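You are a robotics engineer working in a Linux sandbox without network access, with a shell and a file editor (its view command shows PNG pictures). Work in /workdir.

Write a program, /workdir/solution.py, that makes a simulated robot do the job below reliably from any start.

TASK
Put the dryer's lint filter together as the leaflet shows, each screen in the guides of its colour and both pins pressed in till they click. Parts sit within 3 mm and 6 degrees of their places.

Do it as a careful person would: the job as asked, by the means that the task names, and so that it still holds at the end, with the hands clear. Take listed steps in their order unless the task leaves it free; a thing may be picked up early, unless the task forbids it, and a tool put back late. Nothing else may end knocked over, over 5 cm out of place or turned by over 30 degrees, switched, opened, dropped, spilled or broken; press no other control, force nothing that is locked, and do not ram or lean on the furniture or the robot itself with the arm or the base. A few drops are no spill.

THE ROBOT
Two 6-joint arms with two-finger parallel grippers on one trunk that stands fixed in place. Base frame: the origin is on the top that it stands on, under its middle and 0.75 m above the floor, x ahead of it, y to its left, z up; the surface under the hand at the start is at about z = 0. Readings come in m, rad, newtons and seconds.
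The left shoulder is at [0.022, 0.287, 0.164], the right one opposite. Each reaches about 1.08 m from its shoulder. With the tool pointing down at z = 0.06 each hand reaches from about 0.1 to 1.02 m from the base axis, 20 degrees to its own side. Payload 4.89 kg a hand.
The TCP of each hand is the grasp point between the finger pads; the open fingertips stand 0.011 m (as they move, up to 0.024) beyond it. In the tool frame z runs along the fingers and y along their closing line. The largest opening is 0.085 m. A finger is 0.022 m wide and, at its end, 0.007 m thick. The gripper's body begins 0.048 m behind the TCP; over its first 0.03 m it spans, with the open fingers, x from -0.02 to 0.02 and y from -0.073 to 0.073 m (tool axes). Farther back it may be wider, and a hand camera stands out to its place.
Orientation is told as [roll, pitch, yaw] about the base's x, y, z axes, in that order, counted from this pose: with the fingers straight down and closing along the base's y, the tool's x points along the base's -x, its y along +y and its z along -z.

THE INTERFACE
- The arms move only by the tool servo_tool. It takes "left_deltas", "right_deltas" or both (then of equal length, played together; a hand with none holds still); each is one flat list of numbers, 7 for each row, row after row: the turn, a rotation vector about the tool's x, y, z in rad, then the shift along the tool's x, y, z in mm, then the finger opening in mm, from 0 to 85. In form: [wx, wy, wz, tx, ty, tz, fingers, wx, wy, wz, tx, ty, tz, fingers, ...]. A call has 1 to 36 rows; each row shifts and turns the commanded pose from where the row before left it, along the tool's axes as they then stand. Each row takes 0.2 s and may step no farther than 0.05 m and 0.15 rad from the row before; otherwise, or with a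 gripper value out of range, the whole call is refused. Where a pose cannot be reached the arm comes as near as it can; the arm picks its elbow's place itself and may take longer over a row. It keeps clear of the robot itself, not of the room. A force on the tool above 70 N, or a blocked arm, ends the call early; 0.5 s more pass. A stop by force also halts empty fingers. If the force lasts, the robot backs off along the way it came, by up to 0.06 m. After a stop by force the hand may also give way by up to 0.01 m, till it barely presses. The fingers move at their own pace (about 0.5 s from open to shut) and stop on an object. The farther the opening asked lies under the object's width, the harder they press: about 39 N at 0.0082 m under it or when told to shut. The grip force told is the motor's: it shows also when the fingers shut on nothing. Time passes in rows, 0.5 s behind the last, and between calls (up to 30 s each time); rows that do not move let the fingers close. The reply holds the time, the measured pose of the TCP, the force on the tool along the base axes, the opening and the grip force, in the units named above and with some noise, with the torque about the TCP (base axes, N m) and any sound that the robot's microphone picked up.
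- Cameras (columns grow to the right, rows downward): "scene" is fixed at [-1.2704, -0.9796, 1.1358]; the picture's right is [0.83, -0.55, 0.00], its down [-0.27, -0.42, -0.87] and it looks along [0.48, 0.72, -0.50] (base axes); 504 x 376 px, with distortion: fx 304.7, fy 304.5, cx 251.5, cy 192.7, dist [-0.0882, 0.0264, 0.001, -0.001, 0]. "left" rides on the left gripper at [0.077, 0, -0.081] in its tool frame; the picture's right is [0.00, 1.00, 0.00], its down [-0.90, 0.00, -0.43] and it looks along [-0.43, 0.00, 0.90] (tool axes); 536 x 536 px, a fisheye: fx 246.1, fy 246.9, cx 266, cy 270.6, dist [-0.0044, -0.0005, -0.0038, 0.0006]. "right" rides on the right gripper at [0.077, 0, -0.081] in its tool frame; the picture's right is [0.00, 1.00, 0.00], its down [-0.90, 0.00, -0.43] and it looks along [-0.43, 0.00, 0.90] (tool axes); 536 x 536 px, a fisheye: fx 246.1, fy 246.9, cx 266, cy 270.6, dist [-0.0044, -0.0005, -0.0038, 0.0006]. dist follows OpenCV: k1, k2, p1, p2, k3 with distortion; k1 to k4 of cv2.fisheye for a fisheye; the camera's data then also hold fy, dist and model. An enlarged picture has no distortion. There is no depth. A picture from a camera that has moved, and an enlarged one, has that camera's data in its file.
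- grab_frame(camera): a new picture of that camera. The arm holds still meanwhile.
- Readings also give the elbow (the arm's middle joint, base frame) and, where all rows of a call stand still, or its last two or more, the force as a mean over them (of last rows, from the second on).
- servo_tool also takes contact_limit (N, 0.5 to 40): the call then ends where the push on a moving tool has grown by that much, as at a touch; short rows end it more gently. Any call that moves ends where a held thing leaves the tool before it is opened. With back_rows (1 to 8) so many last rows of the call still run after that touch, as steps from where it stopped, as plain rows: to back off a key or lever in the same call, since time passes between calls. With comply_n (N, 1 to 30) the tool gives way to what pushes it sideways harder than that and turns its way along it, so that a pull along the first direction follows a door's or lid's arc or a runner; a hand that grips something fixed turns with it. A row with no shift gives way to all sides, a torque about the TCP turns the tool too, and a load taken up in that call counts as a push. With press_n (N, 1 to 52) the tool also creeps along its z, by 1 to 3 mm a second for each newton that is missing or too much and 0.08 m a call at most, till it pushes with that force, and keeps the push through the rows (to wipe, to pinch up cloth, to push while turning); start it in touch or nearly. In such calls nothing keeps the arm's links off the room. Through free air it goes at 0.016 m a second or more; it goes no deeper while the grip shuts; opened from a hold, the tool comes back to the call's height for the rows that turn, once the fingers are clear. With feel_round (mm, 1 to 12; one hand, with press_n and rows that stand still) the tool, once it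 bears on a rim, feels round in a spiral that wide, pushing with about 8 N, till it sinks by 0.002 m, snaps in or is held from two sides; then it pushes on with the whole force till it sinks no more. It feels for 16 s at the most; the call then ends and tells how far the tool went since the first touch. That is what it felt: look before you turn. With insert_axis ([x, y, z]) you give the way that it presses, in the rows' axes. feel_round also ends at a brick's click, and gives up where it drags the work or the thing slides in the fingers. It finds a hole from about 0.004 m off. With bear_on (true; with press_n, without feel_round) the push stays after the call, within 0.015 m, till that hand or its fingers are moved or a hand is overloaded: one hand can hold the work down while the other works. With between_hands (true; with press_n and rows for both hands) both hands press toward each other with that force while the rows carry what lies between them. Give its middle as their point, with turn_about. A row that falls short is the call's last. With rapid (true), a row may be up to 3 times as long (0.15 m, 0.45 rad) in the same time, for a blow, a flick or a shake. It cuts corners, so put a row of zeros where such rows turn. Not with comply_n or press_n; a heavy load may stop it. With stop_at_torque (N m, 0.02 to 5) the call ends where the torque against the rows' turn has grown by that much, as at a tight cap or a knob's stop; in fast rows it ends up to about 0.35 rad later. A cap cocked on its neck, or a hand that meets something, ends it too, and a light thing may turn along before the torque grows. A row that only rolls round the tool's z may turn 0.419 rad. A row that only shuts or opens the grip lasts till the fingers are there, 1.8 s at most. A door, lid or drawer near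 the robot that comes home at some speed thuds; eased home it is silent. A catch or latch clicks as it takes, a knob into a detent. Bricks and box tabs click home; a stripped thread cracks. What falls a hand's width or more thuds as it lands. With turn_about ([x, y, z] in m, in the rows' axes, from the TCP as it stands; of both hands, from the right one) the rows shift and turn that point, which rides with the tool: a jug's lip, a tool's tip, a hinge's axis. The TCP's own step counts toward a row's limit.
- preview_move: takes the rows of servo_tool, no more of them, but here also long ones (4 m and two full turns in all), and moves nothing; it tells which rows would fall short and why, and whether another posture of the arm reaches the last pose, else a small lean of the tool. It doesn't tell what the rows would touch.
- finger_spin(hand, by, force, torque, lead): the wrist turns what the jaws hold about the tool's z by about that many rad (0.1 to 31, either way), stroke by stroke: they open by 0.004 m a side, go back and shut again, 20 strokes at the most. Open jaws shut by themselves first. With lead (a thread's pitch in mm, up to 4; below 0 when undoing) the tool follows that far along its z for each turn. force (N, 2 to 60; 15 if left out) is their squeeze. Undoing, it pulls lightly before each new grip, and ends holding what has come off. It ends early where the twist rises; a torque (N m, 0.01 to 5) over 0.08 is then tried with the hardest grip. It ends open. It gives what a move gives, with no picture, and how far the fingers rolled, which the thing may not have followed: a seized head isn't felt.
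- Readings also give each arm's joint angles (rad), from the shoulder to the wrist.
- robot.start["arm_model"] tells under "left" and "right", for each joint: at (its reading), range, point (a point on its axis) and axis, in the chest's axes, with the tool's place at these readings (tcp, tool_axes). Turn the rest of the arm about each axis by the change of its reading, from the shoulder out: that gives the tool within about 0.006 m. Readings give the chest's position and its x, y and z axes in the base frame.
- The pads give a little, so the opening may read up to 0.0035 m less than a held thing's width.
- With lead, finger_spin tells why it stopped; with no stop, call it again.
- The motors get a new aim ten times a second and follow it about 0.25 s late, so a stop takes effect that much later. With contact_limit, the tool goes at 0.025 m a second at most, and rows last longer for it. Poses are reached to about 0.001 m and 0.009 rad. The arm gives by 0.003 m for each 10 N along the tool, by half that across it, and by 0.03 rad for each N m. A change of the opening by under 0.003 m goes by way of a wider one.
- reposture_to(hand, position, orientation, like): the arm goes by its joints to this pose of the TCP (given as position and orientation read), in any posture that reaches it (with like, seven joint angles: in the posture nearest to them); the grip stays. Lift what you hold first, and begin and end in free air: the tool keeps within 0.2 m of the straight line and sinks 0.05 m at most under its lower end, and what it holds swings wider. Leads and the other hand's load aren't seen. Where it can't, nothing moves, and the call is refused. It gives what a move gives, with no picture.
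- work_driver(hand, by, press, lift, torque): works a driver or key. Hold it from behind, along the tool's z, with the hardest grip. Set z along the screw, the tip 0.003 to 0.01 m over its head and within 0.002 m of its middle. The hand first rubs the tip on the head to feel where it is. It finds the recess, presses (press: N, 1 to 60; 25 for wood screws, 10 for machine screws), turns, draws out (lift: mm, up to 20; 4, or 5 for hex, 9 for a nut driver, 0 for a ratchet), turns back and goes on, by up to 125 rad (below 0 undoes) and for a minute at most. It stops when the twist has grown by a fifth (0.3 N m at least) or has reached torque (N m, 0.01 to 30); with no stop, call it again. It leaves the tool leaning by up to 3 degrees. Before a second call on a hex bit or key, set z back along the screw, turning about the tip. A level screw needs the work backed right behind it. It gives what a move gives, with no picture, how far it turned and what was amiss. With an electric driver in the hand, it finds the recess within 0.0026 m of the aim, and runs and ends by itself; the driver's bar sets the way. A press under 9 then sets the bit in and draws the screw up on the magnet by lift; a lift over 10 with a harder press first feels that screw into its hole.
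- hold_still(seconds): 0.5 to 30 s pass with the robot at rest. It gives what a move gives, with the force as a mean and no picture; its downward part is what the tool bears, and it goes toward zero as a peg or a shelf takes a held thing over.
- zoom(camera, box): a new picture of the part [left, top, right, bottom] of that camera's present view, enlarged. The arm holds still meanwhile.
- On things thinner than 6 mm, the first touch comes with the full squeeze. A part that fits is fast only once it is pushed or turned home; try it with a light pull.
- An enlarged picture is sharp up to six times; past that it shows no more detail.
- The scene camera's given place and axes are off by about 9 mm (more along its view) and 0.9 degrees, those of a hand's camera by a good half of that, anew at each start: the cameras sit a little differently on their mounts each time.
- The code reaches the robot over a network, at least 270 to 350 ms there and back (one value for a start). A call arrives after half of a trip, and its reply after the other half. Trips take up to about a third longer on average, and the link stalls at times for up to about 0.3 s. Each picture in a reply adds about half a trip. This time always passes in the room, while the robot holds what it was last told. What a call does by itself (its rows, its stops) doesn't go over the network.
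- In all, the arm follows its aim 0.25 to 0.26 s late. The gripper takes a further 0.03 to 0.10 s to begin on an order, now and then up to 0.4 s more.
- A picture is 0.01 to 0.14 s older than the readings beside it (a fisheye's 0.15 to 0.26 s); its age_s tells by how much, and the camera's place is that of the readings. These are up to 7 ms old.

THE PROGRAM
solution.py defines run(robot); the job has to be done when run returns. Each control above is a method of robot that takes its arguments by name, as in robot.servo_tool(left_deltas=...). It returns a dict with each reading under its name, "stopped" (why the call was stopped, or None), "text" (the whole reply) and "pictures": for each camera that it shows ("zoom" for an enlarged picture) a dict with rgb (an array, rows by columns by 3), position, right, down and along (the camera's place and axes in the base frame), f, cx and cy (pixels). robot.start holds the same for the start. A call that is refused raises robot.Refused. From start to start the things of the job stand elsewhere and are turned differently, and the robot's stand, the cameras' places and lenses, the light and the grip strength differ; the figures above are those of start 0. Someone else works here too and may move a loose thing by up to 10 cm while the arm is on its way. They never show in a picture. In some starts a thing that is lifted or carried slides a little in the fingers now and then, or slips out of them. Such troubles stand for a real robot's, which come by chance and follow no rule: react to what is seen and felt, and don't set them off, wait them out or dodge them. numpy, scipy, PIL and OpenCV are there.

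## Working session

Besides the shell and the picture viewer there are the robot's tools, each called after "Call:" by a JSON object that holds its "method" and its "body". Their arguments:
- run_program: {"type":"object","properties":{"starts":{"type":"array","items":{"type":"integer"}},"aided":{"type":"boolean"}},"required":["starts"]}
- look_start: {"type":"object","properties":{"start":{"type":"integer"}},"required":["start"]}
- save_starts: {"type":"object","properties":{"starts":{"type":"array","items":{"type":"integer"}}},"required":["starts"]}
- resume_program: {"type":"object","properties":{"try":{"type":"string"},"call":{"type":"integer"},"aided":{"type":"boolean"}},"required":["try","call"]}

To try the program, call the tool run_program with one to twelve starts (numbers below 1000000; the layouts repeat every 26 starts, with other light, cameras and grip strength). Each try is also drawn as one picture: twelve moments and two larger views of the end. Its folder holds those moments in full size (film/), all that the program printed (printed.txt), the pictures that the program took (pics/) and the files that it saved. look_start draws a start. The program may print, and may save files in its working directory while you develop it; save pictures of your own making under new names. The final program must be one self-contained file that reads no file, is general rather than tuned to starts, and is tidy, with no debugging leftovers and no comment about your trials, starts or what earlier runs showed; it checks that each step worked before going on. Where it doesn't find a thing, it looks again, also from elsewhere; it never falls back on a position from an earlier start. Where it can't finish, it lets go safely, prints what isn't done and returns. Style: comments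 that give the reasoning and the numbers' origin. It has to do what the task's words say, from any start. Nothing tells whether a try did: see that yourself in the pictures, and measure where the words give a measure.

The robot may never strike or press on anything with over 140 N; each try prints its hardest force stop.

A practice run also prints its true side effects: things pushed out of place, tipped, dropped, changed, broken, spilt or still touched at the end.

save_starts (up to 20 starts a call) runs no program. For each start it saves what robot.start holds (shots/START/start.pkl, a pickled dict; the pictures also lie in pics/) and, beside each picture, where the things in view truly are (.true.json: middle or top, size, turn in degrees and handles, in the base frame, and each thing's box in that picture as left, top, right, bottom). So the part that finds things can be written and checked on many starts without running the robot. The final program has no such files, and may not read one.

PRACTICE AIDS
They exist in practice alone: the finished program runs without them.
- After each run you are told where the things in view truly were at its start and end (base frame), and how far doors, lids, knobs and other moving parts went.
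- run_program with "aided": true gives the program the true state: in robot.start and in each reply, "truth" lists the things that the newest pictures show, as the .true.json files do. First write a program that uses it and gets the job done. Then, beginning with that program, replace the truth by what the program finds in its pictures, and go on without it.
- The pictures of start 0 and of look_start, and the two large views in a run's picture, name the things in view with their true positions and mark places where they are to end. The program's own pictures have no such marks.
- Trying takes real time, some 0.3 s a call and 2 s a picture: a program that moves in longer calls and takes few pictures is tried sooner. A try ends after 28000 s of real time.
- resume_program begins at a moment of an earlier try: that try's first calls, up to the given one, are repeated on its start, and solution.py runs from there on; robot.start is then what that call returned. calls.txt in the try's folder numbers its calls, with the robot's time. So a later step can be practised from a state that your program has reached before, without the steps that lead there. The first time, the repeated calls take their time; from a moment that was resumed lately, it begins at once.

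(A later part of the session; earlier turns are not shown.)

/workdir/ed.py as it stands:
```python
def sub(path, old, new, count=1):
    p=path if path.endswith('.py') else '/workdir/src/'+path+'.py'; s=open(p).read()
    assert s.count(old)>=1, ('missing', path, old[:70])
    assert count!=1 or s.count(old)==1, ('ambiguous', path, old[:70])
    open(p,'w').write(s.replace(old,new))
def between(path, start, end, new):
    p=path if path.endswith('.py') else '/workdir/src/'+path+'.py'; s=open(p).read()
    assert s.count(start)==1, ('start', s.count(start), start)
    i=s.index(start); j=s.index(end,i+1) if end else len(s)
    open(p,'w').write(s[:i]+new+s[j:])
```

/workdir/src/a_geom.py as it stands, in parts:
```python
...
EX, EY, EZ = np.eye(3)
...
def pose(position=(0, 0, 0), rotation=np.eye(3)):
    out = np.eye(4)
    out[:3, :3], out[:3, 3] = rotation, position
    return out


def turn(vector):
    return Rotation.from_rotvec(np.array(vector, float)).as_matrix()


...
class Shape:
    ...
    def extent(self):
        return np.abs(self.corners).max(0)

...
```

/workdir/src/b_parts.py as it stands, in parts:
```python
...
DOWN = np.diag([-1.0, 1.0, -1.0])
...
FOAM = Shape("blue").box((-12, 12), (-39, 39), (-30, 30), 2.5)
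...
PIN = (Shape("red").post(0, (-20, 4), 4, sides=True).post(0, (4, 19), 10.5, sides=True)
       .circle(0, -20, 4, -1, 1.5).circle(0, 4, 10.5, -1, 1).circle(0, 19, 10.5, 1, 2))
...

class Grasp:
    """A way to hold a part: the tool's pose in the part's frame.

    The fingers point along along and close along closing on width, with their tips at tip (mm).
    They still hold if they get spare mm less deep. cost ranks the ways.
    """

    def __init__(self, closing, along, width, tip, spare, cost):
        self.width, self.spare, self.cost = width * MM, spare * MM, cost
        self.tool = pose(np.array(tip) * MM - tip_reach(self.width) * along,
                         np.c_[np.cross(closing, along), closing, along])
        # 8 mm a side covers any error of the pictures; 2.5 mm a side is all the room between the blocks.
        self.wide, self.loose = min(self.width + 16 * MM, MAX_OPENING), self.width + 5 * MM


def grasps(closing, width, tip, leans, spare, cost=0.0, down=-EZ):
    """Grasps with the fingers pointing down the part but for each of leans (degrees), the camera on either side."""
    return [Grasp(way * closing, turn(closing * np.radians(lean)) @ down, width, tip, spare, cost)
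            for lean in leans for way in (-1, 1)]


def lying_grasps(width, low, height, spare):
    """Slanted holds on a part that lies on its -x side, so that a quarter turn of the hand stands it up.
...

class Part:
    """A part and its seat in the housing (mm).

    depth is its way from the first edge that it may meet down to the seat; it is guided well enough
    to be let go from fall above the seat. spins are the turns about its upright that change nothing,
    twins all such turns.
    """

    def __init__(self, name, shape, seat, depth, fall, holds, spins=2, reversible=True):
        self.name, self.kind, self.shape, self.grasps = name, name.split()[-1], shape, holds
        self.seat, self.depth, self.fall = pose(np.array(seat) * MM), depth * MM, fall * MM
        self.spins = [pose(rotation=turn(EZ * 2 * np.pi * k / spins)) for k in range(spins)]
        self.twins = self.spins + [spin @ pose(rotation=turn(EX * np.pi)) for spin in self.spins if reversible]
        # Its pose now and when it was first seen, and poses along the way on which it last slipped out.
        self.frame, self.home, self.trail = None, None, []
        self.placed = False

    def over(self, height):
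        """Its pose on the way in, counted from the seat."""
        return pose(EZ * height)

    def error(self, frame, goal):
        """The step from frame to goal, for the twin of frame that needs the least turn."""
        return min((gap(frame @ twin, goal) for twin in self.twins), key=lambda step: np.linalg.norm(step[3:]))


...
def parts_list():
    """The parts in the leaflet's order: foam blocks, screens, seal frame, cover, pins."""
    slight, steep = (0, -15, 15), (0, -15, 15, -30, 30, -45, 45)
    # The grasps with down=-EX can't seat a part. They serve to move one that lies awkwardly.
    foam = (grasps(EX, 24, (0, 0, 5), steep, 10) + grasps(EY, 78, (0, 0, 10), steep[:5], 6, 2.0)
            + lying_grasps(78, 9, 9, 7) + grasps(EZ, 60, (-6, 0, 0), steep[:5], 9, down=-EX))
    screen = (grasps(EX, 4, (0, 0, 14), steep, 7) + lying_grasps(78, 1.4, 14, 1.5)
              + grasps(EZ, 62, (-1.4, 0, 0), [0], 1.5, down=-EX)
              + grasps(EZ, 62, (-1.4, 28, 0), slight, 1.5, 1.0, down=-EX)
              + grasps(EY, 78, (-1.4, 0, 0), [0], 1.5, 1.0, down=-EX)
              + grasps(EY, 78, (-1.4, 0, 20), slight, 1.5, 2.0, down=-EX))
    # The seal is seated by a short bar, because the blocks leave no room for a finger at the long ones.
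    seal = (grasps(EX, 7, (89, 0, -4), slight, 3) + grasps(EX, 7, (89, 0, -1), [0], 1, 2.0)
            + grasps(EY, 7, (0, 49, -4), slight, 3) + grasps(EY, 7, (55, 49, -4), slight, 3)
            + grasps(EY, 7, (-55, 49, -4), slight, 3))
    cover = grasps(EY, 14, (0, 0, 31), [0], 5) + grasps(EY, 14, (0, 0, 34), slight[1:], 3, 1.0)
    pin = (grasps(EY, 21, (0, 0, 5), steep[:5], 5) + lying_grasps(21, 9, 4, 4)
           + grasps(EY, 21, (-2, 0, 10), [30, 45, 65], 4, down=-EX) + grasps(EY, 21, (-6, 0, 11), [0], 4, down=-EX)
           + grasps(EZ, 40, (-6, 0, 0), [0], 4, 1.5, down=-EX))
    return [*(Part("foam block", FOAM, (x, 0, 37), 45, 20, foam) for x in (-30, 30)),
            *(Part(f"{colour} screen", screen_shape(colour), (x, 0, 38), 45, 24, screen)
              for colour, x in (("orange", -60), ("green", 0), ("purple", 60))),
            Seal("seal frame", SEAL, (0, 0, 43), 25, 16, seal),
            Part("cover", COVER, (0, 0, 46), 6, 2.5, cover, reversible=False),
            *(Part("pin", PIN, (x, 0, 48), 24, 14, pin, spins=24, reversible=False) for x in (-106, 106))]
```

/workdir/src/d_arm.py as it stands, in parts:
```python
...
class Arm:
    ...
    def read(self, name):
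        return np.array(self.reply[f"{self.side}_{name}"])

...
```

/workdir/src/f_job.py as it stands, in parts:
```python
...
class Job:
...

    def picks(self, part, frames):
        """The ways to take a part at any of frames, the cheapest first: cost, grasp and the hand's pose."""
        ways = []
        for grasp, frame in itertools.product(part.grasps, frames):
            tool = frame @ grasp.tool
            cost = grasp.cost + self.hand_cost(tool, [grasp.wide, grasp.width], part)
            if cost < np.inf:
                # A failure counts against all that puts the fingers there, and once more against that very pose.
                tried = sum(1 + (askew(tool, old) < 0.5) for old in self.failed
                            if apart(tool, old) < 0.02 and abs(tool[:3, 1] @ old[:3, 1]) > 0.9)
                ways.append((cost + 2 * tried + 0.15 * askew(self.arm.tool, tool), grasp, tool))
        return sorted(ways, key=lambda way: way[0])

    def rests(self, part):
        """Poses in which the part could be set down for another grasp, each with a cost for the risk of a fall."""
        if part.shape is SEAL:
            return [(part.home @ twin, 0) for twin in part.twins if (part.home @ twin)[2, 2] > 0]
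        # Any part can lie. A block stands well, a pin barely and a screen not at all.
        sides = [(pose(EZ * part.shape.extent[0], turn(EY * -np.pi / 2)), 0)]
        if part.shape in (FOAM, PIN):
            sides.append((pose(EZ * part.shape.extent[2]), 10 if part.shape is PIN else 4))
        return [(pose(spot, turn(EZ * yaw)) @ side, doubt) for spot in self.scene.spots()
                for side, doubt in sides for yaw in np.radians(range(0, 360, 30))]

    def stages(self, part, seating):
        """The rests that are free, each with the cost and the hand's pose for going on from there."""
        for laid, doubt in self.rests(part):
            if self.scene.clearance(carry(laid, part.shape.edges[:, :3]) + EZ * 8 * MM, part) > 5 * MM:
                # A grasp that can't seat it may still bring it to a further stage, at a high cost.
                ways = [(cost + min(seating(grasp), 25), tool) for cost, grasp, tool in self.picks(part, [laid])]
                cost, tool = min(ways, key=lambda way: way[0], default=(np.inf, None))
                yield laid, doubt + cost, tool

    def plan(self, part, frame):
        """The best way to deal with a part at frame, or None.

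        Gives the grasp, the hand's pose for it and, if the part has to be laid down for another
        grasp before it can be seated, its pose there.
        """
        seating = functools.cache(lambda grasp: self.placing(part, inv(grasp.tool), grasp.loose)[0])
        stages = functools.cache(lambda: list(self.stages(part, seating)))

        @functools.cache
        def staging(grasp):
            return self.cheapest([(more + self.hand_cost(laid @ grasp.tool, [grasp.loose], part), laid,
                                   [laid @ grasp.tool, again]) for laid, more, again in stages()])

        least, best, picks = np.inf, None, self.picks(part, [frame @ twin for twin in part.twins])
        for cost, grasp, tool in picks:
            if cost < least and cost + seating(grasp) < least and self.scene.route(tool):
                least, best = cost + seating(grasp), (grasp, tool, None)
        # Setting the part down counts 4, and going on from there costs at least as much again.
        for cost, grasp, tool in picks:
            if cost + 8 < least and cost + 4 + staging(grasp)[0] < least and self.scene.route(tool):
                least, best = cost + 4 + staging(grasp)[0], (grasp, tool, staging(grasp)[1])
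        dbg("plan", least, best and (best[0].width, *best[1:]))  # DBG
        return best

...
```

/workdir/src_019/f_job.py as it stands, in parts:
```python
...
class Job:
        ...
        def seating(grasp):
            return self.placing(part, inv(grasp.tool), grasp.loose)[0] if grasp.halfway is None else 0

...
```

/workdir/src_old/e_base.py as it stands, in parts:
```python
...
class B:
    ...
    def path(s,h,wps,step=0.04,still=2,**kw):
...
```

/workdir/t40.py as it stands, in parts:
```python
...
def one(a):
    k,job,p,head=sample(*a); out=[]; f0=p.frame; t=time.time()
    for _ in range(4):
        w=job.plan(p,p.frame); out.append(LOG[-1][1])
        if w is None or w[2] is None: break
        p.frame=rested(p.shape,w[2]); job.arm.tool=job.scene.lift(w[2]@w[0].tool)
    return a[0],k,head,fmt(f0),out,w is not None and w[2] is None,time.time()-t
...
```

```bash
cd /workdir && cp -r src src_030 && cat > /tmp/e.py <<'E'
from ed import *
sub('b_parts','''class Part:
''','''def cramped_grasps(closing, width, height, skews):
    """Holds on a pin that lies close to a wall: askew to its axis, and leaning to reach under a ledge."""
    return [grasp for skew in skews for low, leans in ((6, [0]), (3, [-35, 35])) for grasp
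            in grasps(turn(EX * np.radians(skew)) @ closing, width, (-low, 0, height), leans, low - 1, CRAMPED, -EX)]


class Part:
''')
sub('b_parts','''class Grasp:
''','''# The cost of a grasp that is only worth trying where there is no room for a better one.
CRAMPED = 4.0


class Grasp:
''')
between('b_parts','    pin = (grasps(EY, 21','    return [*(Part("foam','''    # Held askew, the pin's head measures from 21 mm to its diagonal of 26 mm.
    pin = (grasps(EY, 21, (0, 0, 5), steep[:5], 5) + lying_grasps(21, 9, 4, 4)
           + grasps(EY, 21, (-2, 0, 8.5), [30, 45], 3, down=-EX) + grasps(EY, 21, (0, 0, 12), [60, 90], 4, down=-EX)
           + grasps(EY, 21, (-6, 0, 11), [0], 4, down=-EX) + grasps(EZ, 40, (-6, 0, 0), [0], 4, 1.5, down=-EX)
           + cramped_grasps(EY, 23.5, 11, (0, -18, 18, -36, 36)) + cramped_grasps(EZ, 40, 0, (0, -18, 18, -36, 36)))
''')
sub('f_job','''    def picks(self, part, frames):
        """The ways to take a part at any of frames, the cheapest first: cost, grasp and the hand's pose."""
        ways = []
        for grasp, frame in itertools.product(part.grasps, frames):
''','''    def picks(self, part, holds, frames):
        """The ways to take a part at any of frames, the cheapest first: cost, grasp and the hand's pose."""
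        ways = []
        for grasp, frame in itertools.product(holds, frames):
''')
sub('f_job','''        for laid, doubt in self.rests(part):
''','''        holds = [grasp for grasp in part.grasps if grasp.cost < CRAMPED]
        for laid, doubt in self.rests(part):
''')
sub('f_job','''                ways = [(cost + min(seating(grasp), 25), tool) for cost, grasp, tool in self.picks(part, [laid])]
''','''                picks = self.picks(part, holds, [laid])
                ways = [(cost + min(seating(grasp), 25), tool) for cost, grasp, tool in picks]
''')
sub('f_job','''self.picks(part, [frame @ twin for twin in part.twins])''','''self.picks(part, part.grasps, [frame @ twin for twin in part.twins])''')
between('f_job','        # Any part can lie.','        return [(pose(spot,','''        # Any part can lie. A block stands well, a pin well on its head and barely on its tip, a screen not at all.
        sides = [(pose(EZ * part.shape.extent[0], turn(EY * -np.pi / 2)), 0)]
        if part.shape in (FOAM, PIN):
            sides.append((pose(EZ * part.shape.extent[2]), 10 if part.shape is PIN else 4))
        if part.shape is PIN:
            sides.append((pose(EZ * PIN.corners[:, 2].max(), DOWN), 1))
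''')
E
python3 -c "import sys; sys.path.insert(0,'.'); exec(open('/tmp/e.py').read())"; (OMP_NUM_THREADS=1 OPENBLAS_NUM_THREADS=1 timeout 2400 python3 t40.py "(7,8)" "range(120)" > /tmp/pin.txt 2>&1; cat /tmp/pin.txt)
```

```text
(7, 17, True, '<266 4 19|180 0 109>') [inf] False
(10, 20, True, '<197 116 19|180 0 -175>') [30. 30. 30. 30.] False
(11, 3, False, '<207 63 10|53 -90 0>') [30.9 29.7  9.3] True
(18, 23, False, '<169 -38 10|-10 -90 0>') [inf] False
(20, 23, True, '<224 70 19|180 0 148>') [30.2 30.  30.  30. ] False
(21, 7, True, '<333 181 27|180 0 -116>') [30.9 30.  30.  30. ] False
(28, 17, False, '<278 -27 11|18 -90 0>') [inf] False
(38, 6, False, '<294 53 10|102 -90 0>') [inf] False
(41, 17, False, '<291 88 10|-54 -90 0>') [inf] False
(42, 2, False, '<123 92 10|163 -90 0>') [29.5  9.3] True
(43, 13, False, '<286 32 10|163 -90 0>') [inf] False
(61, 10, True, '<108 -70 19|180 0 -126>') [30.3 11.8  4.5] True
(68, 12, True, '<164 -91 19|180 0 64>') [30.4 30.  30.  30. ] False
(79, 2, True, '<180 187 19|180 0 32>') [30. 30. 30. 30.] False
(87, 16, False, '<353 443 10|-41 -90 0>') [24.3  4.1] True
(107, 2, True, '<150 256 19|180 0 177>') [30. 30. 30. 30.] False
(111, 12, True, '<157 -50 19|-180 0 -83>') [30.1 30.  30.  30. ] False
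fail 13 of 120 stages [ 0 36 69  2] t 30.218478441238403
```

```bash
cd /workdir && ls && wc -l src/* && cat src/f_job.py
```

```text
audit.py
build.sh
dr.py
ed.py
lay.py
lay.txt
lg.sh
lib.py
m006.pkl
m18.npy
mall.pkl
mall2.pkl
mont.py
moved.py
pics
runs
shots
show.py
sim.py
sol_014.py
sol_019.py
sol_023.py
solution.py
src
src_013
src_014
src_018
src_019
src_023
src_030
src_old
start0
t1.py
t10.py
t11.py
t12.py
t13.py
t14.py
t15.py
t16.py
t17.py
t18.py
t19.py
t2.py
t20.py
t21.py
t22.py
t23.py
t24.py
t25.py
t26.py
t27.py
t28.py
t29.py
t3.py
t30.py
t31.py
t32.py
t33.py
t34.py
t35.py
t36.py
t37.py
t38.py
t4.py
t40.py
t5.py
t6.py
t7.py
t8.py
t9.py
v
   199 src/a_geom.py
   219 src/b_parts.py
   414 src/c_view.py
   210 src/d_arm.py
   350 src/e_scene.py
   456 src/f_job.py
   100 src/z_debug.py
  1948 total
# ---------------------------------------------------------------- the job

# Setbacks in a row before a part is given up: enough to look twice from each set of places.
MAX_SETBACKS = 8


class Job:
    """Fits the parts one after the other with one hand, and checks each."""

    def __init__(self, robot):
        self.arm = Arm(robot, "right")
        self.scene = Scene(robot, self.arm)
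        # Poses at which taking didn't work, so that the next try is another.
        self.failed = []
        # Of the held part: its grasp, the hand's pose when it was taken, and how it sat in the hand then.
        self.grasp = self.origin = self.gripped = None

    # ---- choosing how to hold

    def hand_cost(self, tool, openings, part):
        """How awkward a pose of the hand is; infinite if it is out of reach or touches anything but part."""
        lean = np.arccos(np.clip(-tool[2, 2], -1, 1))
        solved = self.arm.solve(tool) if lean < np.radians(68) else None
        if solved is None:
            return np.inf
        joints, wrist = solved
        fingers = carry(tool, np.vstack([gripper(opening).edges[:, :3] for opening in openings]))
        bulk = np.vstack([carry(tool, BULK), (wrist[:, None] + JOINT).reshape(-1, 3)])
        tight = self.scene.clearance(fingers, part)
        roomy = min(self.scene.clearance(bulk, part), bulk[:, 2].min() - BOARD)
        if tight < 0.4 * MM or fingers[:, 2].min() < -0.5 * MM or roomy < 5 * MM:
            return np.inf
        return (1.5 * lean + max(0, 1 - tight / 0.008) + 2 * max(0, 1 - roomy / 0.035)
                + self.scene.risk(np.vstack([bulk, fingers])) + 2 * max(0, abs(joints[6]) - 2.5))

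    def cheapest(self, ways):
        """Of ways, each a cost, a choice and poses of the hand, the cheapest cost and choice within reach."""
        for cost, choice, tools in sorted(ways, key=lambda way: way[0]):
            if cost < np.inf and all(map(self.scene.route, tools)):
                return cost, choice
        return np.inf, None

    def placing(self, part, in_hand, opening):
        """The cost of seating a part held so, with the best spin and height over the seat at which to let go."""
        ways = []
        for spin in part.spins:
            drops = np.arange(0, part.fall + 1e-6, 2 * MM)
            tools = [self.scene.seat(part) @ spin @ part.over(drop) @ inv(in_hand) for drop in drops]
            if self.arm.solve(tools[0]) is not None and self.arm.solve(shifted(tools[0], EZ * 0.09)) is not None:
                crowding = self.arm.crowding(shifted(tools[0], EZ * 0.05), carry(in_hand, part.shape.edges[:, :3]))
                for drop, tool in zip(drops, tools):
                    cost = self.hand_cost(tool, [opening], part)
                    if cost < np.inf:
                        ways.append((cost + crowding + drop / 0.01, (spin, drop), [tool]))
                        break
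        return self.cheapest(ways)

    def picks(self, part, holds, frames):
        """The ways to take a part at any of frames, the cheapest first: cost, grasp and the hand's pose."""
        ways = []
        for grasp, frame in itertools.product(holds, frames):
            tool = frame @ grasp.tool
            cost = grasp.cost + self.hand_cost(tool, [grasp.wide, grasp.width], part)
            if cost < np.inf:
                # A failure counts against all that puts the fingers there, and once more against that very pose.
                tried = sum(1 + (askew(tool, old) < 0.5) for old in self.failed
                            if apart(tool, old) < 0.02 and abs(tool[:3, 1] @ old[:3, 1]) > 0.9)
                ways.append((cost + 2 * tried + 0.15 * askew(self.arm.tool, tool), grasp, tool))
        return sorted(ways, key=lambda way: way[0])

    def rests(self, part):
        """Poses in which the part could be set down for another grasp, each with a cost for the risk of a fall."""
        if part.shape is SEAL:
            return [(part.home @ twin, 0) for twin in part.twins if (part.home @ twin)[2, 2] > 0]
        # Any part can lie. A block stands well, a pin well on its head and barely on its tip, a screen not at all.
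        sides = [(pose(EZ * part.shape.extent[0], turn(EY * -np.pi / 2)), 0)]
        if part.shape in (FOAM, PIN):
            sides.append((pose(EZ * part.shape.extent[2]), 10 if part.shape is PIN else 4))
        if part.shape is PIN:
            sides.append((pose(EZ * PIN.corners[:, 2].max(), DOWN), 1))
        return [(pose(spot, turn(EZ * yaw)) @ side, doubt) for spot in self.scene.spots()
                for side, doubt in sides for yaw in np.radians(range(0, 360, 30))]

    def stages(self, part, seating):
        """The rests that are free, each with the cost and the hand's pose for going on from there."""
        holds = [grasp for grasp in part.grasps if grasp.cost < CRAMPED]
        for laid, doubt in self.rests(part):
            if self.scene.clearance(carry(laid, part.shape.edges[:, :3]) + EZ * 8 * MM, part) > 5 * MM:
                # A grasp that can't seat it may still bring it to a further stage, at a high cost.
                picks = self.picks(part, holds, [laid])
                ways = [(cost + min(seating(grasp), 25), tool) for cost, grasp, tool in picks]
                cost, tool = min(ways, key=lambda way: way[0], default=(np.inf, None))
                yield laid, doubt + cost, tool

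    def plan(self, part, frame):
        """The best way to deal with a part at frame, or None.

        Gives the grasp, the hand's pose for it and, if the part has to be laid down for another
        grasp before it can be seated, its pose there.
        """
        seating = functools.cache(lambda grasp: self.placing(part, inv(grasp.tool), grasp.loose)[0])
        stages = functools.cache(lambda: list(self.stages(part, seating)))

        @functools.cache
        def staging(grasp):
            return self.cheapest([(more + self.hand_cost(laid @ grasp.tool, [grasp.loose], part), laid,
                                   [laid @ grasp.tool, again]) for laid, more, again in stages()])

        least, best, picks = np.inf, None, self.picks(part, part.grasps, [frame @ twin for twin in part.twins])
        for cost, grasp, tool in picks:
            if cost < least and cost + seating(grasp) < least and self.scene.route(tool):
                least, best = cost + seating(grasp), (grasp, tool, None)
        # Setting the part down counts 4, and going on from there costs at least as much again.
        for cost, grasp, tool in picks:
            if cost + 8 < least and cost + 4 + staging(grasp)[0] < least and self.scene.route(tool):
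                least, best = cost + 4 + staging(grasp)[0], (grasp, tool, staging(grasp)[1])
        dbg("plan", least, best and (best[0].width, *best[1:]))  # DBG
        return best

    # ---- taking

    def measure(self, part, hover):
        """Fit the part's pose to two close views, taken 75 mm apart for depth.

        Even the nearer one keeps 20 mm short of hover, as the open hand is the widest.
        """
        scene = self.scene
        inward = unit(np.array([LANE, scene.middle(), hover[2, 3]]) - hover[:3, 3])
        short = [shifted(hover, 0.095 * turn(EZ * angle) @ inward + 0.02 * EZ) for angle in (0, 1, -1, 2, -2)]
        views = []
        for goals in (short + [shifted(hover, 0.075 * EZ)], [shifted(hover, 0.02 * inward), hover]):
            scene.travel(*goals)
            views.append(scene.close_up(carry(part.frame, part.shape.corners), 0.02))
        guesses = [part.frame]
        if part.shape.colour in COLOURS:
            guesses += settle(views, part.shape, carry(part.frame, 0.3 * part.shape.corners), scene.things(part))
        frame, merit = best_fit(views, part.shape, guesses, scene.things(part))
        # The last view alone must agree too, or the part was moved between the two.
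        fresh = frame is not None and refine(views[1:], part.shape, frame, LOOSE, [0.8], scene.things(part))[1]
        dbg("inspect", part.name, frame, merit, fresh)  # DBG
        if min(merit, fresh) < 0.45 or scene.mistaken(part, frame):
            part.frame = None
            raise Trouble(f"the {part.name} isn't where it was")
        part.frame = rested(part.shape, frame)

    def inspect(self, part):
        """Hover over the part and measure it. Gives the plan for it."""
        # From afar a small part's slant is unsure: if no grasp fits, hover as over one that stands upright.
        standing = pose([*part.frame[:2, 3], part.shape.extent[2] + BOARD])
        way = self.plan(part, part.frame) or self.plan(part, standing)
        for _ in range(3):
            if way is None:
                break
            hover = self.scene.lift(way[1])
            # The way counts as failed till the hand has got there and has seen the part.
            self.failed.append(way[1])
            self.measure(part, hover)
            self.failed.pop()
            way = self.plan(part, part.frame)
            if way and apart(hover, self.scene.lift(way[1])) < 0.02 and askew(hover, way[1]) < 0.3:
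                break
        if way is None:
            part.frame = None
            raise Trouble(f"no way to take the {part.name}")
        return way

    def take(self, part, grasp, tool):
        arm, scene = self.arm, self.scene
        # The fingers come down in the plane of their pads, which isn't plumb if the part leans.
        up = unit(EZ - tool[:3, 1] * tool[2, 1])
        above = shifted(tool, up * 0.03)
        arm.asked = grasp.wide
        scene.travel(scene.lift(above))
        # On a thin part that lies flat every millimetre counts, so the fingers go on till they touch.
        deepest = shifted(tool, up * -0.005) if grasp.spare < 2 * MM else tool
        if arm.feel([above, shifted(tool, up * 0.01)], 0.005) or arm.feel([deepest], 0.0015):
            # Closing makes the fingers longer, so they first come off what they have touched.
            arm.shift(up * (tip_reach(grasp.width) - tip_reach(grasp.wide)))
        if gap(tool, arm.tool)[:3] @ up > grasp.spare + MM:
            self.failed.append(tool)
            raise Trouble(f"something is in the way at the {part.name}")
        # Slowly up to the part, which may stand on a narrow foot, then with the full squeeze.
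        arm.grip(max(0, grasp.width - 9 * MM), 3 * MM)
        dbg("gripped", arm.opening, gap(tool, arm.measured()) * 1e3)  # DBG
        if not self.holds(grasp):
            self.failed.append(tool)
            arm.grip(max(grasp.wide, min(arm.opening + 0.01, MAX_OPENING)))
            raise Trouble(f"the fingers missed the {part.name}")
        scene.held, scene.in_hand = part, inv(arm.tool) @ tool @ inv(grasp.tool)
        self.grasp, self.origin, self.gripped = grasp, arm.tool, scene.in_hand
        arm.shift(EZ * 0.03, 0.008, rest=0)

    def holds(self, grasp):
        """The pads give by up to 3.5 mm; on nothing they close to within a millimetre of what is asked."""
        return max(grasp.width - 4.5 * MM, self.arm.asked + 0.8 * MM) < self.arm.opening < grasp.width + 3 * MM

    # ---- seating

    def check_hold(self):
        """See how the part sits in the fingers now; its weight may have drawn it down between the pads."""
        scene, part = self.scene, self.scene.held
        if not self.holds(self.grasp):
            raise Trouble(f"the {part.name} slipped out of the fingers")
        view = scene.close_up(carry(self.arm.tool @ scene.in_hand, part.shape.corners))
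        level = unit(np.cross(view.tool[:3, 1], EZ))
        pads = pose(carry(view.tool, EZ * 0.015), np.c_[level, np.cross(EZ, level), EZ])
        # A part that was stood up on the way may have slid in what is now a level direction.
        turned = self.origin[2, :3] @ view.tool[2, :3] < 0.9
        slack = (0.005 if turned else 0.0007, 0.001, 0.005, 0.05 if part.shape is SEAL else 0.01,
                 0.1 if turned else 0.01, 0.01)
        slides = [np.zeros(3), -EZ] + ([level, -level] if turned else [])
        fits = [refine([view], part.shape, shifted(view.tool @ self.gripped, slide * 6 * MM), slack,
                       (4, 3, 2, 1.2, 0.8, 0.6), scene.things(), pads) for slide in slides]
        frame, agree = max(fits, key=lambda fit: fit[1] + 0.05 * (fit is fits[0]))
        dbg("hold", gap(self.gripped, inv(view.tool) @ frame) * 1e3, [fit[1] for fit in fits], self.arm.opening, dbg_held(frame, part))  # DBG
        scene.in_hand = inv(view.tool) @ frame
        # Unless it has slid, each fit starts from the grip again, so that their errors don't add up.
        if apart(scene.in_hand, self.gripped) > 2.5 * MM:
            self.gripped = scene.in_hand

    def goal(self, spin, height):
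        """The hand's pose with the held part at height over its seat."""
        part = self.scene.held
        return self.scene.seat(part) @ spin @ part.over(height) @ inv(self.scene.in_hand)

    def sees_housing(self):
        return self.scene.follow_housing(self.scene.close_up(carry(self.scene.housing, HOUSING.corners), 0.005))

    def detour(self, tool):
        """A cost for stopping at a pose on the way with the held part."""
        points = carry(tool @ self.scene.in_hand, self.scene.held.shape.edges[:, :3])
        return apart(tool, self.origin) + self.scene.risk(points) + 10 * (self.scene.clearance(points) < 0.012)

    def bring(self, part):
        """Carry the part over its seat, following the housing if it was moved. Gives the spin and the drop."""
        scene = self.scene
        for _ in range(3):
            cost, choice = self.placing(part, scene.in_hand, self.grasp.loose)
            if cost == np.inf:
                break
            spin, drop = choice
            hover = scene.lift(self.goal(spin, part.depth))
            lookouts = [hover]
            if part.shape is COVER:
                # The cover hides what is under it, so the last look is from beside the housing.
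                lookouts = [hover @ pose(step) for step in (0.12 * EY, -0.12 * EY, -0.09 * EX)]
                lookouts.sort(key=self.detour)
            scene.travel(*lookouts)
            self.check_hold()
            if self.sees_housing():
                if part.shape is COVER:
                    scene.travel(scene.lift(self.goal(spin, part.depth)))
                return spin, drop
            scene.find_housing()
        raise Trouble(f"the {part.name} can't be brought to its place")

    def lower(self, part):
        """Feel the part down into its seat. Where it meets an edge, try beside it, and then look again."""
        arm = self.arm
        # The parts have 0.7 to 1 mm of play each way, so steps of 0.9 mm miss no opening.
        cross = [(1, 0), (-1, 0), (0, 1), (0, -1)]
        wider = [(1, 1), (-1, 1), (-1, -1), (1, -1), (2, 0), (-2, 0), (3.5, 0), (-3.5, 0)]
        for pattern in ([], cross, cross + wider):
            spin, drop = self.bring(part)
            if arm.feel([self.goal(spin, part.depth + 10 * MM)], 0.005):
                arm.shift(EZ * 6 * MM)
            self.check_hold()
            if part.shape is not COVER and not self.sees_housing():
                continue
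            across, mouth = unit(arm.tool[:3, 1] * [1, 1, 0]), part.depth
            for beside in 0.9 * MM * np.array([(0, 0), *pattern]):
                aside = beside[0] * np.cross(EZ, across) + beside[1] * across
                heights = [*(mouth + np.array([6, 3.5, 1.5]) * MM), max(drop, part.depth - 4 * MM), drop]
                way = [shifted(self.goal(spin, height), aside) for height in heights]
                # A stop comes 0.25 s late, so the mouth is passed at 6 mm a second: 1.5 mm or 5 N too far.
                if not arm.feel(way[:4], 0.0012, 1.5 * TOUCH):
                    arm.feel(way[4:], 0.0025, 1.5 * TOUCH)
                left = arm.tool[2, 3] - way[-1][2, 3] + drop
                dbg("lowered", left * 1e3, drop, beside * 1e3, gap(arm.tool, way[-1]) * 1e3)  # DBG
                if left < part.fall + MM:
                    return
                if not self.holds(self.grasp):
                    break
                mouth = max(part.depth, left)
        raise Trouble(f"the {part.name} doesn't go in")

    def let_go(self):
        part = self.scene.held
        part.frame = self.arm.tool @ self.scene.in_hand
        self.arm.grip(self.grasp.loose, 4 * MM)
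        self.scene.held = None
        self.arm.move([shifted(self.arm.tool, EZ * 0.03)], 0.008, rest=0)
        self.rise()

    def set_down(self, tool):
        """Put the held part down with the hand at this pose; or right below, if the hand can't get there."""
        with contextlib.suppress(Trouble):
            self.scene.travel(self.scene.lift(tool))
        if self.holds(self.grasp):
            self.arm.feel([at_height(self.arm.tool, tool[2, 3])], 0.003)
            self.let_go()

    def rise(self):
        """Straight up to the travelling height, and only there open wide."""
        self.arm.move([self.scene.lift(self.arm.tool)], 0.02, rest=0 if self.arm.asked < MAX_OPENING else 1)
        if self.arm.asked < MAX_OPENING:
            self.arm.grip(MAX_OPENING)

    def press(self, part, force):
        """Push on top of a part with the shut fingertips. True if it then is as high as a seated one."""
        arm, scene = self.arm, self.scene
        top = part.seat[2, 3] + part.shape.extent[2] + tip_reach(0)
        arm.asked = 0.0
        scene.travel(*map(scene.lift, scene.upright(part.seat[0, 3], z=top + part.depth)))
        if not arm.feel([at_height(arm.tool, top + 6 * MM)], 0.004):
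            if not arm.feel([at_height(arm.tool, top - 4 * MM)], 0.0012):
                self.rise()
                return False
        arm.move([arm.tool], rest=10, press_n=force)
        high = arm.tool[2, 3] - top
        dbg("pressed", high * 1e3, arm.read("wrist_force"))  # DBG
        self.rise()
        return abs(high) < 2 * MM

    def nudge(self, seal):
        """A seal that hangs on the rim stands out on its low side: push it back from there, so that it drops."""
        arm, scene = self.arm, self.scene
        local = inv(scene.housing) @ seal.frame
        sag = local[:2, 2] * np.sign(local[2, 2]) * SEAL.extent[:2]
        axis = int(np.abs(sag).argmax())
        out = np.eye(3)[axis] * np.sign(sag[axis])
        # The fingers' side, 11 mm from their middle, pushes just over the ledge and beside the pin's boss.
        end = out * (SEAL.extent[axis] + 10.5 * MM) + np.cross(EZ, out) * 0.03 + EZ * (0.0415 + tip_reach(0))
        run_up = out * (abs(local[axis, 3]) + 8 * MM)
        arm.asked = 0.0
        scene.travel(*map(scene.lift, scene.upright(*(end + run_up), across=axis == 1)))
        if not arm.feel([at_height(arm.tool, end[2])], 0.004):
            arm.feel([shifted(arm.tool, scene.housing[:3, :3] @ -run_up)], 0.002)
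        self.rise()

    def seated(self, part):
        """Look whether the part sits in its place, well within the task's 3 mm and 6 degrees."""
        scene = self.scene
        along = part.seat[0, 3]
        # Seen from straight above, an upright plate would show little of its height.
        lookout = 0 if part.shape in (SEAL, COVER) else along - np.copysign(0.02, along)
        for _ in range(2):
            scene.travel(*map(scene.lift, scene.upright(lookout, z=0.15) + scene.upright(lookout, 0, 0.15, False)))
            if part.shape is COVER or self.sees_housing():
                break
            scene.find_housing()
        seat = scene.seat(part)
        view = scene.close_up(carry(seat, part.shape.corners))
        guesses = [pose(EZ * z) for z in np.arange(0, part.depth + 0.003, 0.006)]
        if part.shape in (SEAL, COVER):
            # They may hang with any one side on the rim, which stands 12 and 6 mm over their seats.
            high = 0.006 if part.shape is SEAL else 0.003
            guesses += [pose(EZ * high, turn(side * high * axis))
                        for side in (-1, 1) for axis in (EX / 0.049, EY / 0.089)]
        slack = (0.002, 0.002, 0.003, 0.03, 0.03, 0.03)
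        fits = [refine([view], part.shape, seat @ guess, slack, others=scene.things(part)) for guess in guesses]
        frame, agree = max(fits, key=lambda fit: fit[1] + 0.02 * (fit is fits[0]))
        error = part.error(frame, seat)
        dbg("seated", part.name, error * 1e3, agree, [fit[1] for fit in fits])  # DBG
        part.frame = frame if agree > 0.5 else None
        return agree > 0.5 and np.linalg.norm(error[:3]) < 2.3 * MM and np.linalg.norm(error[3:5]) < np.radians(3)

    def secure(self, part):
        """Check a part that was let go at its place, and help it home if it needs that."""
        if part.shape is PIN:
            clicked = re.search("heard.*(snap|click)", self.arm.heard)
            home = (self.seated(part) and clicked) or self.press(part, 35)
        elif part.shape is SEAL:
            home = self.seated(part)
            for _ in range(3):
                if not home and part.frame is not None:
                    self.nudge(part)
                    home = self.seated(part)
        else:
            home = self.seated(part) or (part.shape is not COVER and self.press(part, 6))
        dbg_truth(self)  # DBG
        if not home:
            raise Trouble(f"the {part.name} doesn't sit in its place")
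        part.frame, part.placed = self.scene.seat(part), True

    # ---- the whole

    def entered(self, part):
        """Whether a loose part stands in the mouth of its seat, as after a slip on the way in."""
        error = part.error(part.frame, self.scene.seat(part))
        play, lean = (0.012, 0.25) if part.shape is SEAL else (0.003, 0.1)
        return np.linalg.norm(error[:2]) < play and np.linalg.norm(error[3:5]) < lean and -error[2] < 0.7 * part.depth

    def fit(self, part):
        arm, scene = self.arm, self.scene
        if scene.housing is None:
            scene.begin()
        if part.frame is None:
            scene.survey()
            if part.frame is None:
                raise Trouble(f"the {part.name} wasn't found")
            if self.entered(part):
                return self.secure(part)
        grasp, tool, laid = self.inspect(part)
        self.take(part, grasp, tool)
        if laid is not None:
            self.set_down(laid @ inv(scene.in_hand))
            raise Trouble(f"the {part.name} " + ("slipped out" if scene.held else "was laid down for a better grasp"))
        arm.heard = ""
        self.lower(part)
        if part.shape is PIN:
            # A thumb's push; it stays under what the pads hold by friction at their 39 N.
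            arm.move([arm.tool], rest=8, press_n=22, insert_axis=[float(x) for x in -arm.tool[2, :3]])
            dbg("pushed", arm.measured() @ scene.in_hand, arm.read("wrist_force"))  # DBG
        self.let_go()
        return self.secure(part)

    def recover(self):
        """After trouble: put back what is still held, and bring the hand up."""
        scene = self.scene
        if scene.held and self.holds(self.grasp):
            self.failed.append(self.origin)
            self.set_down(self.origin)
        if scene.held:
            start, end = self.origin @ scene.in_hand, self.arm.tool @ scene.in_hand
            scene.held.trail = [at_height(nudged(start, gap(start, end) * k / 4), 0.03) for k in (4, 3, 2, 1)]
            scene.held.frame, scene.held = None, None
        self.rise()

    def work(self):
        """Gives the parts that aren't in. A later part would shut an earlier one out, so none is skipped."""
        waiting, setbacks = list(self.scene.parts), 0
        while waiting and setbacks < MAX_SETBACKS:
            try:
                self.fit(waiting[0])
                waiting, setbacks = waiting[1:], 0
            except (Trouble, self.arm.robot.Refused) as trouble:
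                print(f"{trouble}; looking again")
                setbacks += 1
                with contextlib.suppress(self.arm.robot.Refused):
                    self.recover()
                if setbacks % 3 == 0:
                    # The leaflet leaves the order within a step free, and one part may be in the other's way.
                    alike = sum(part.kind == waiting[0].kind for part in waiting)
                    waiting.insert(alike - 1, waiting.pop(0))
        self.arm.move([at_height(self.arm.tool, max(self.arm.tool[2, 3], 0.22))])
        return waiting


def run(robot):
    dbg_start(robot)  # DBG
    job = Job(robot)
    if not Arm(robot, "left").park(job.arm):
        print("the left arm was stopped on its way aside")
    missing = [part.name for part in job.work()]
    print(f"not fitted: {', '.join(missing)}" if missing else "the filter is together")
```

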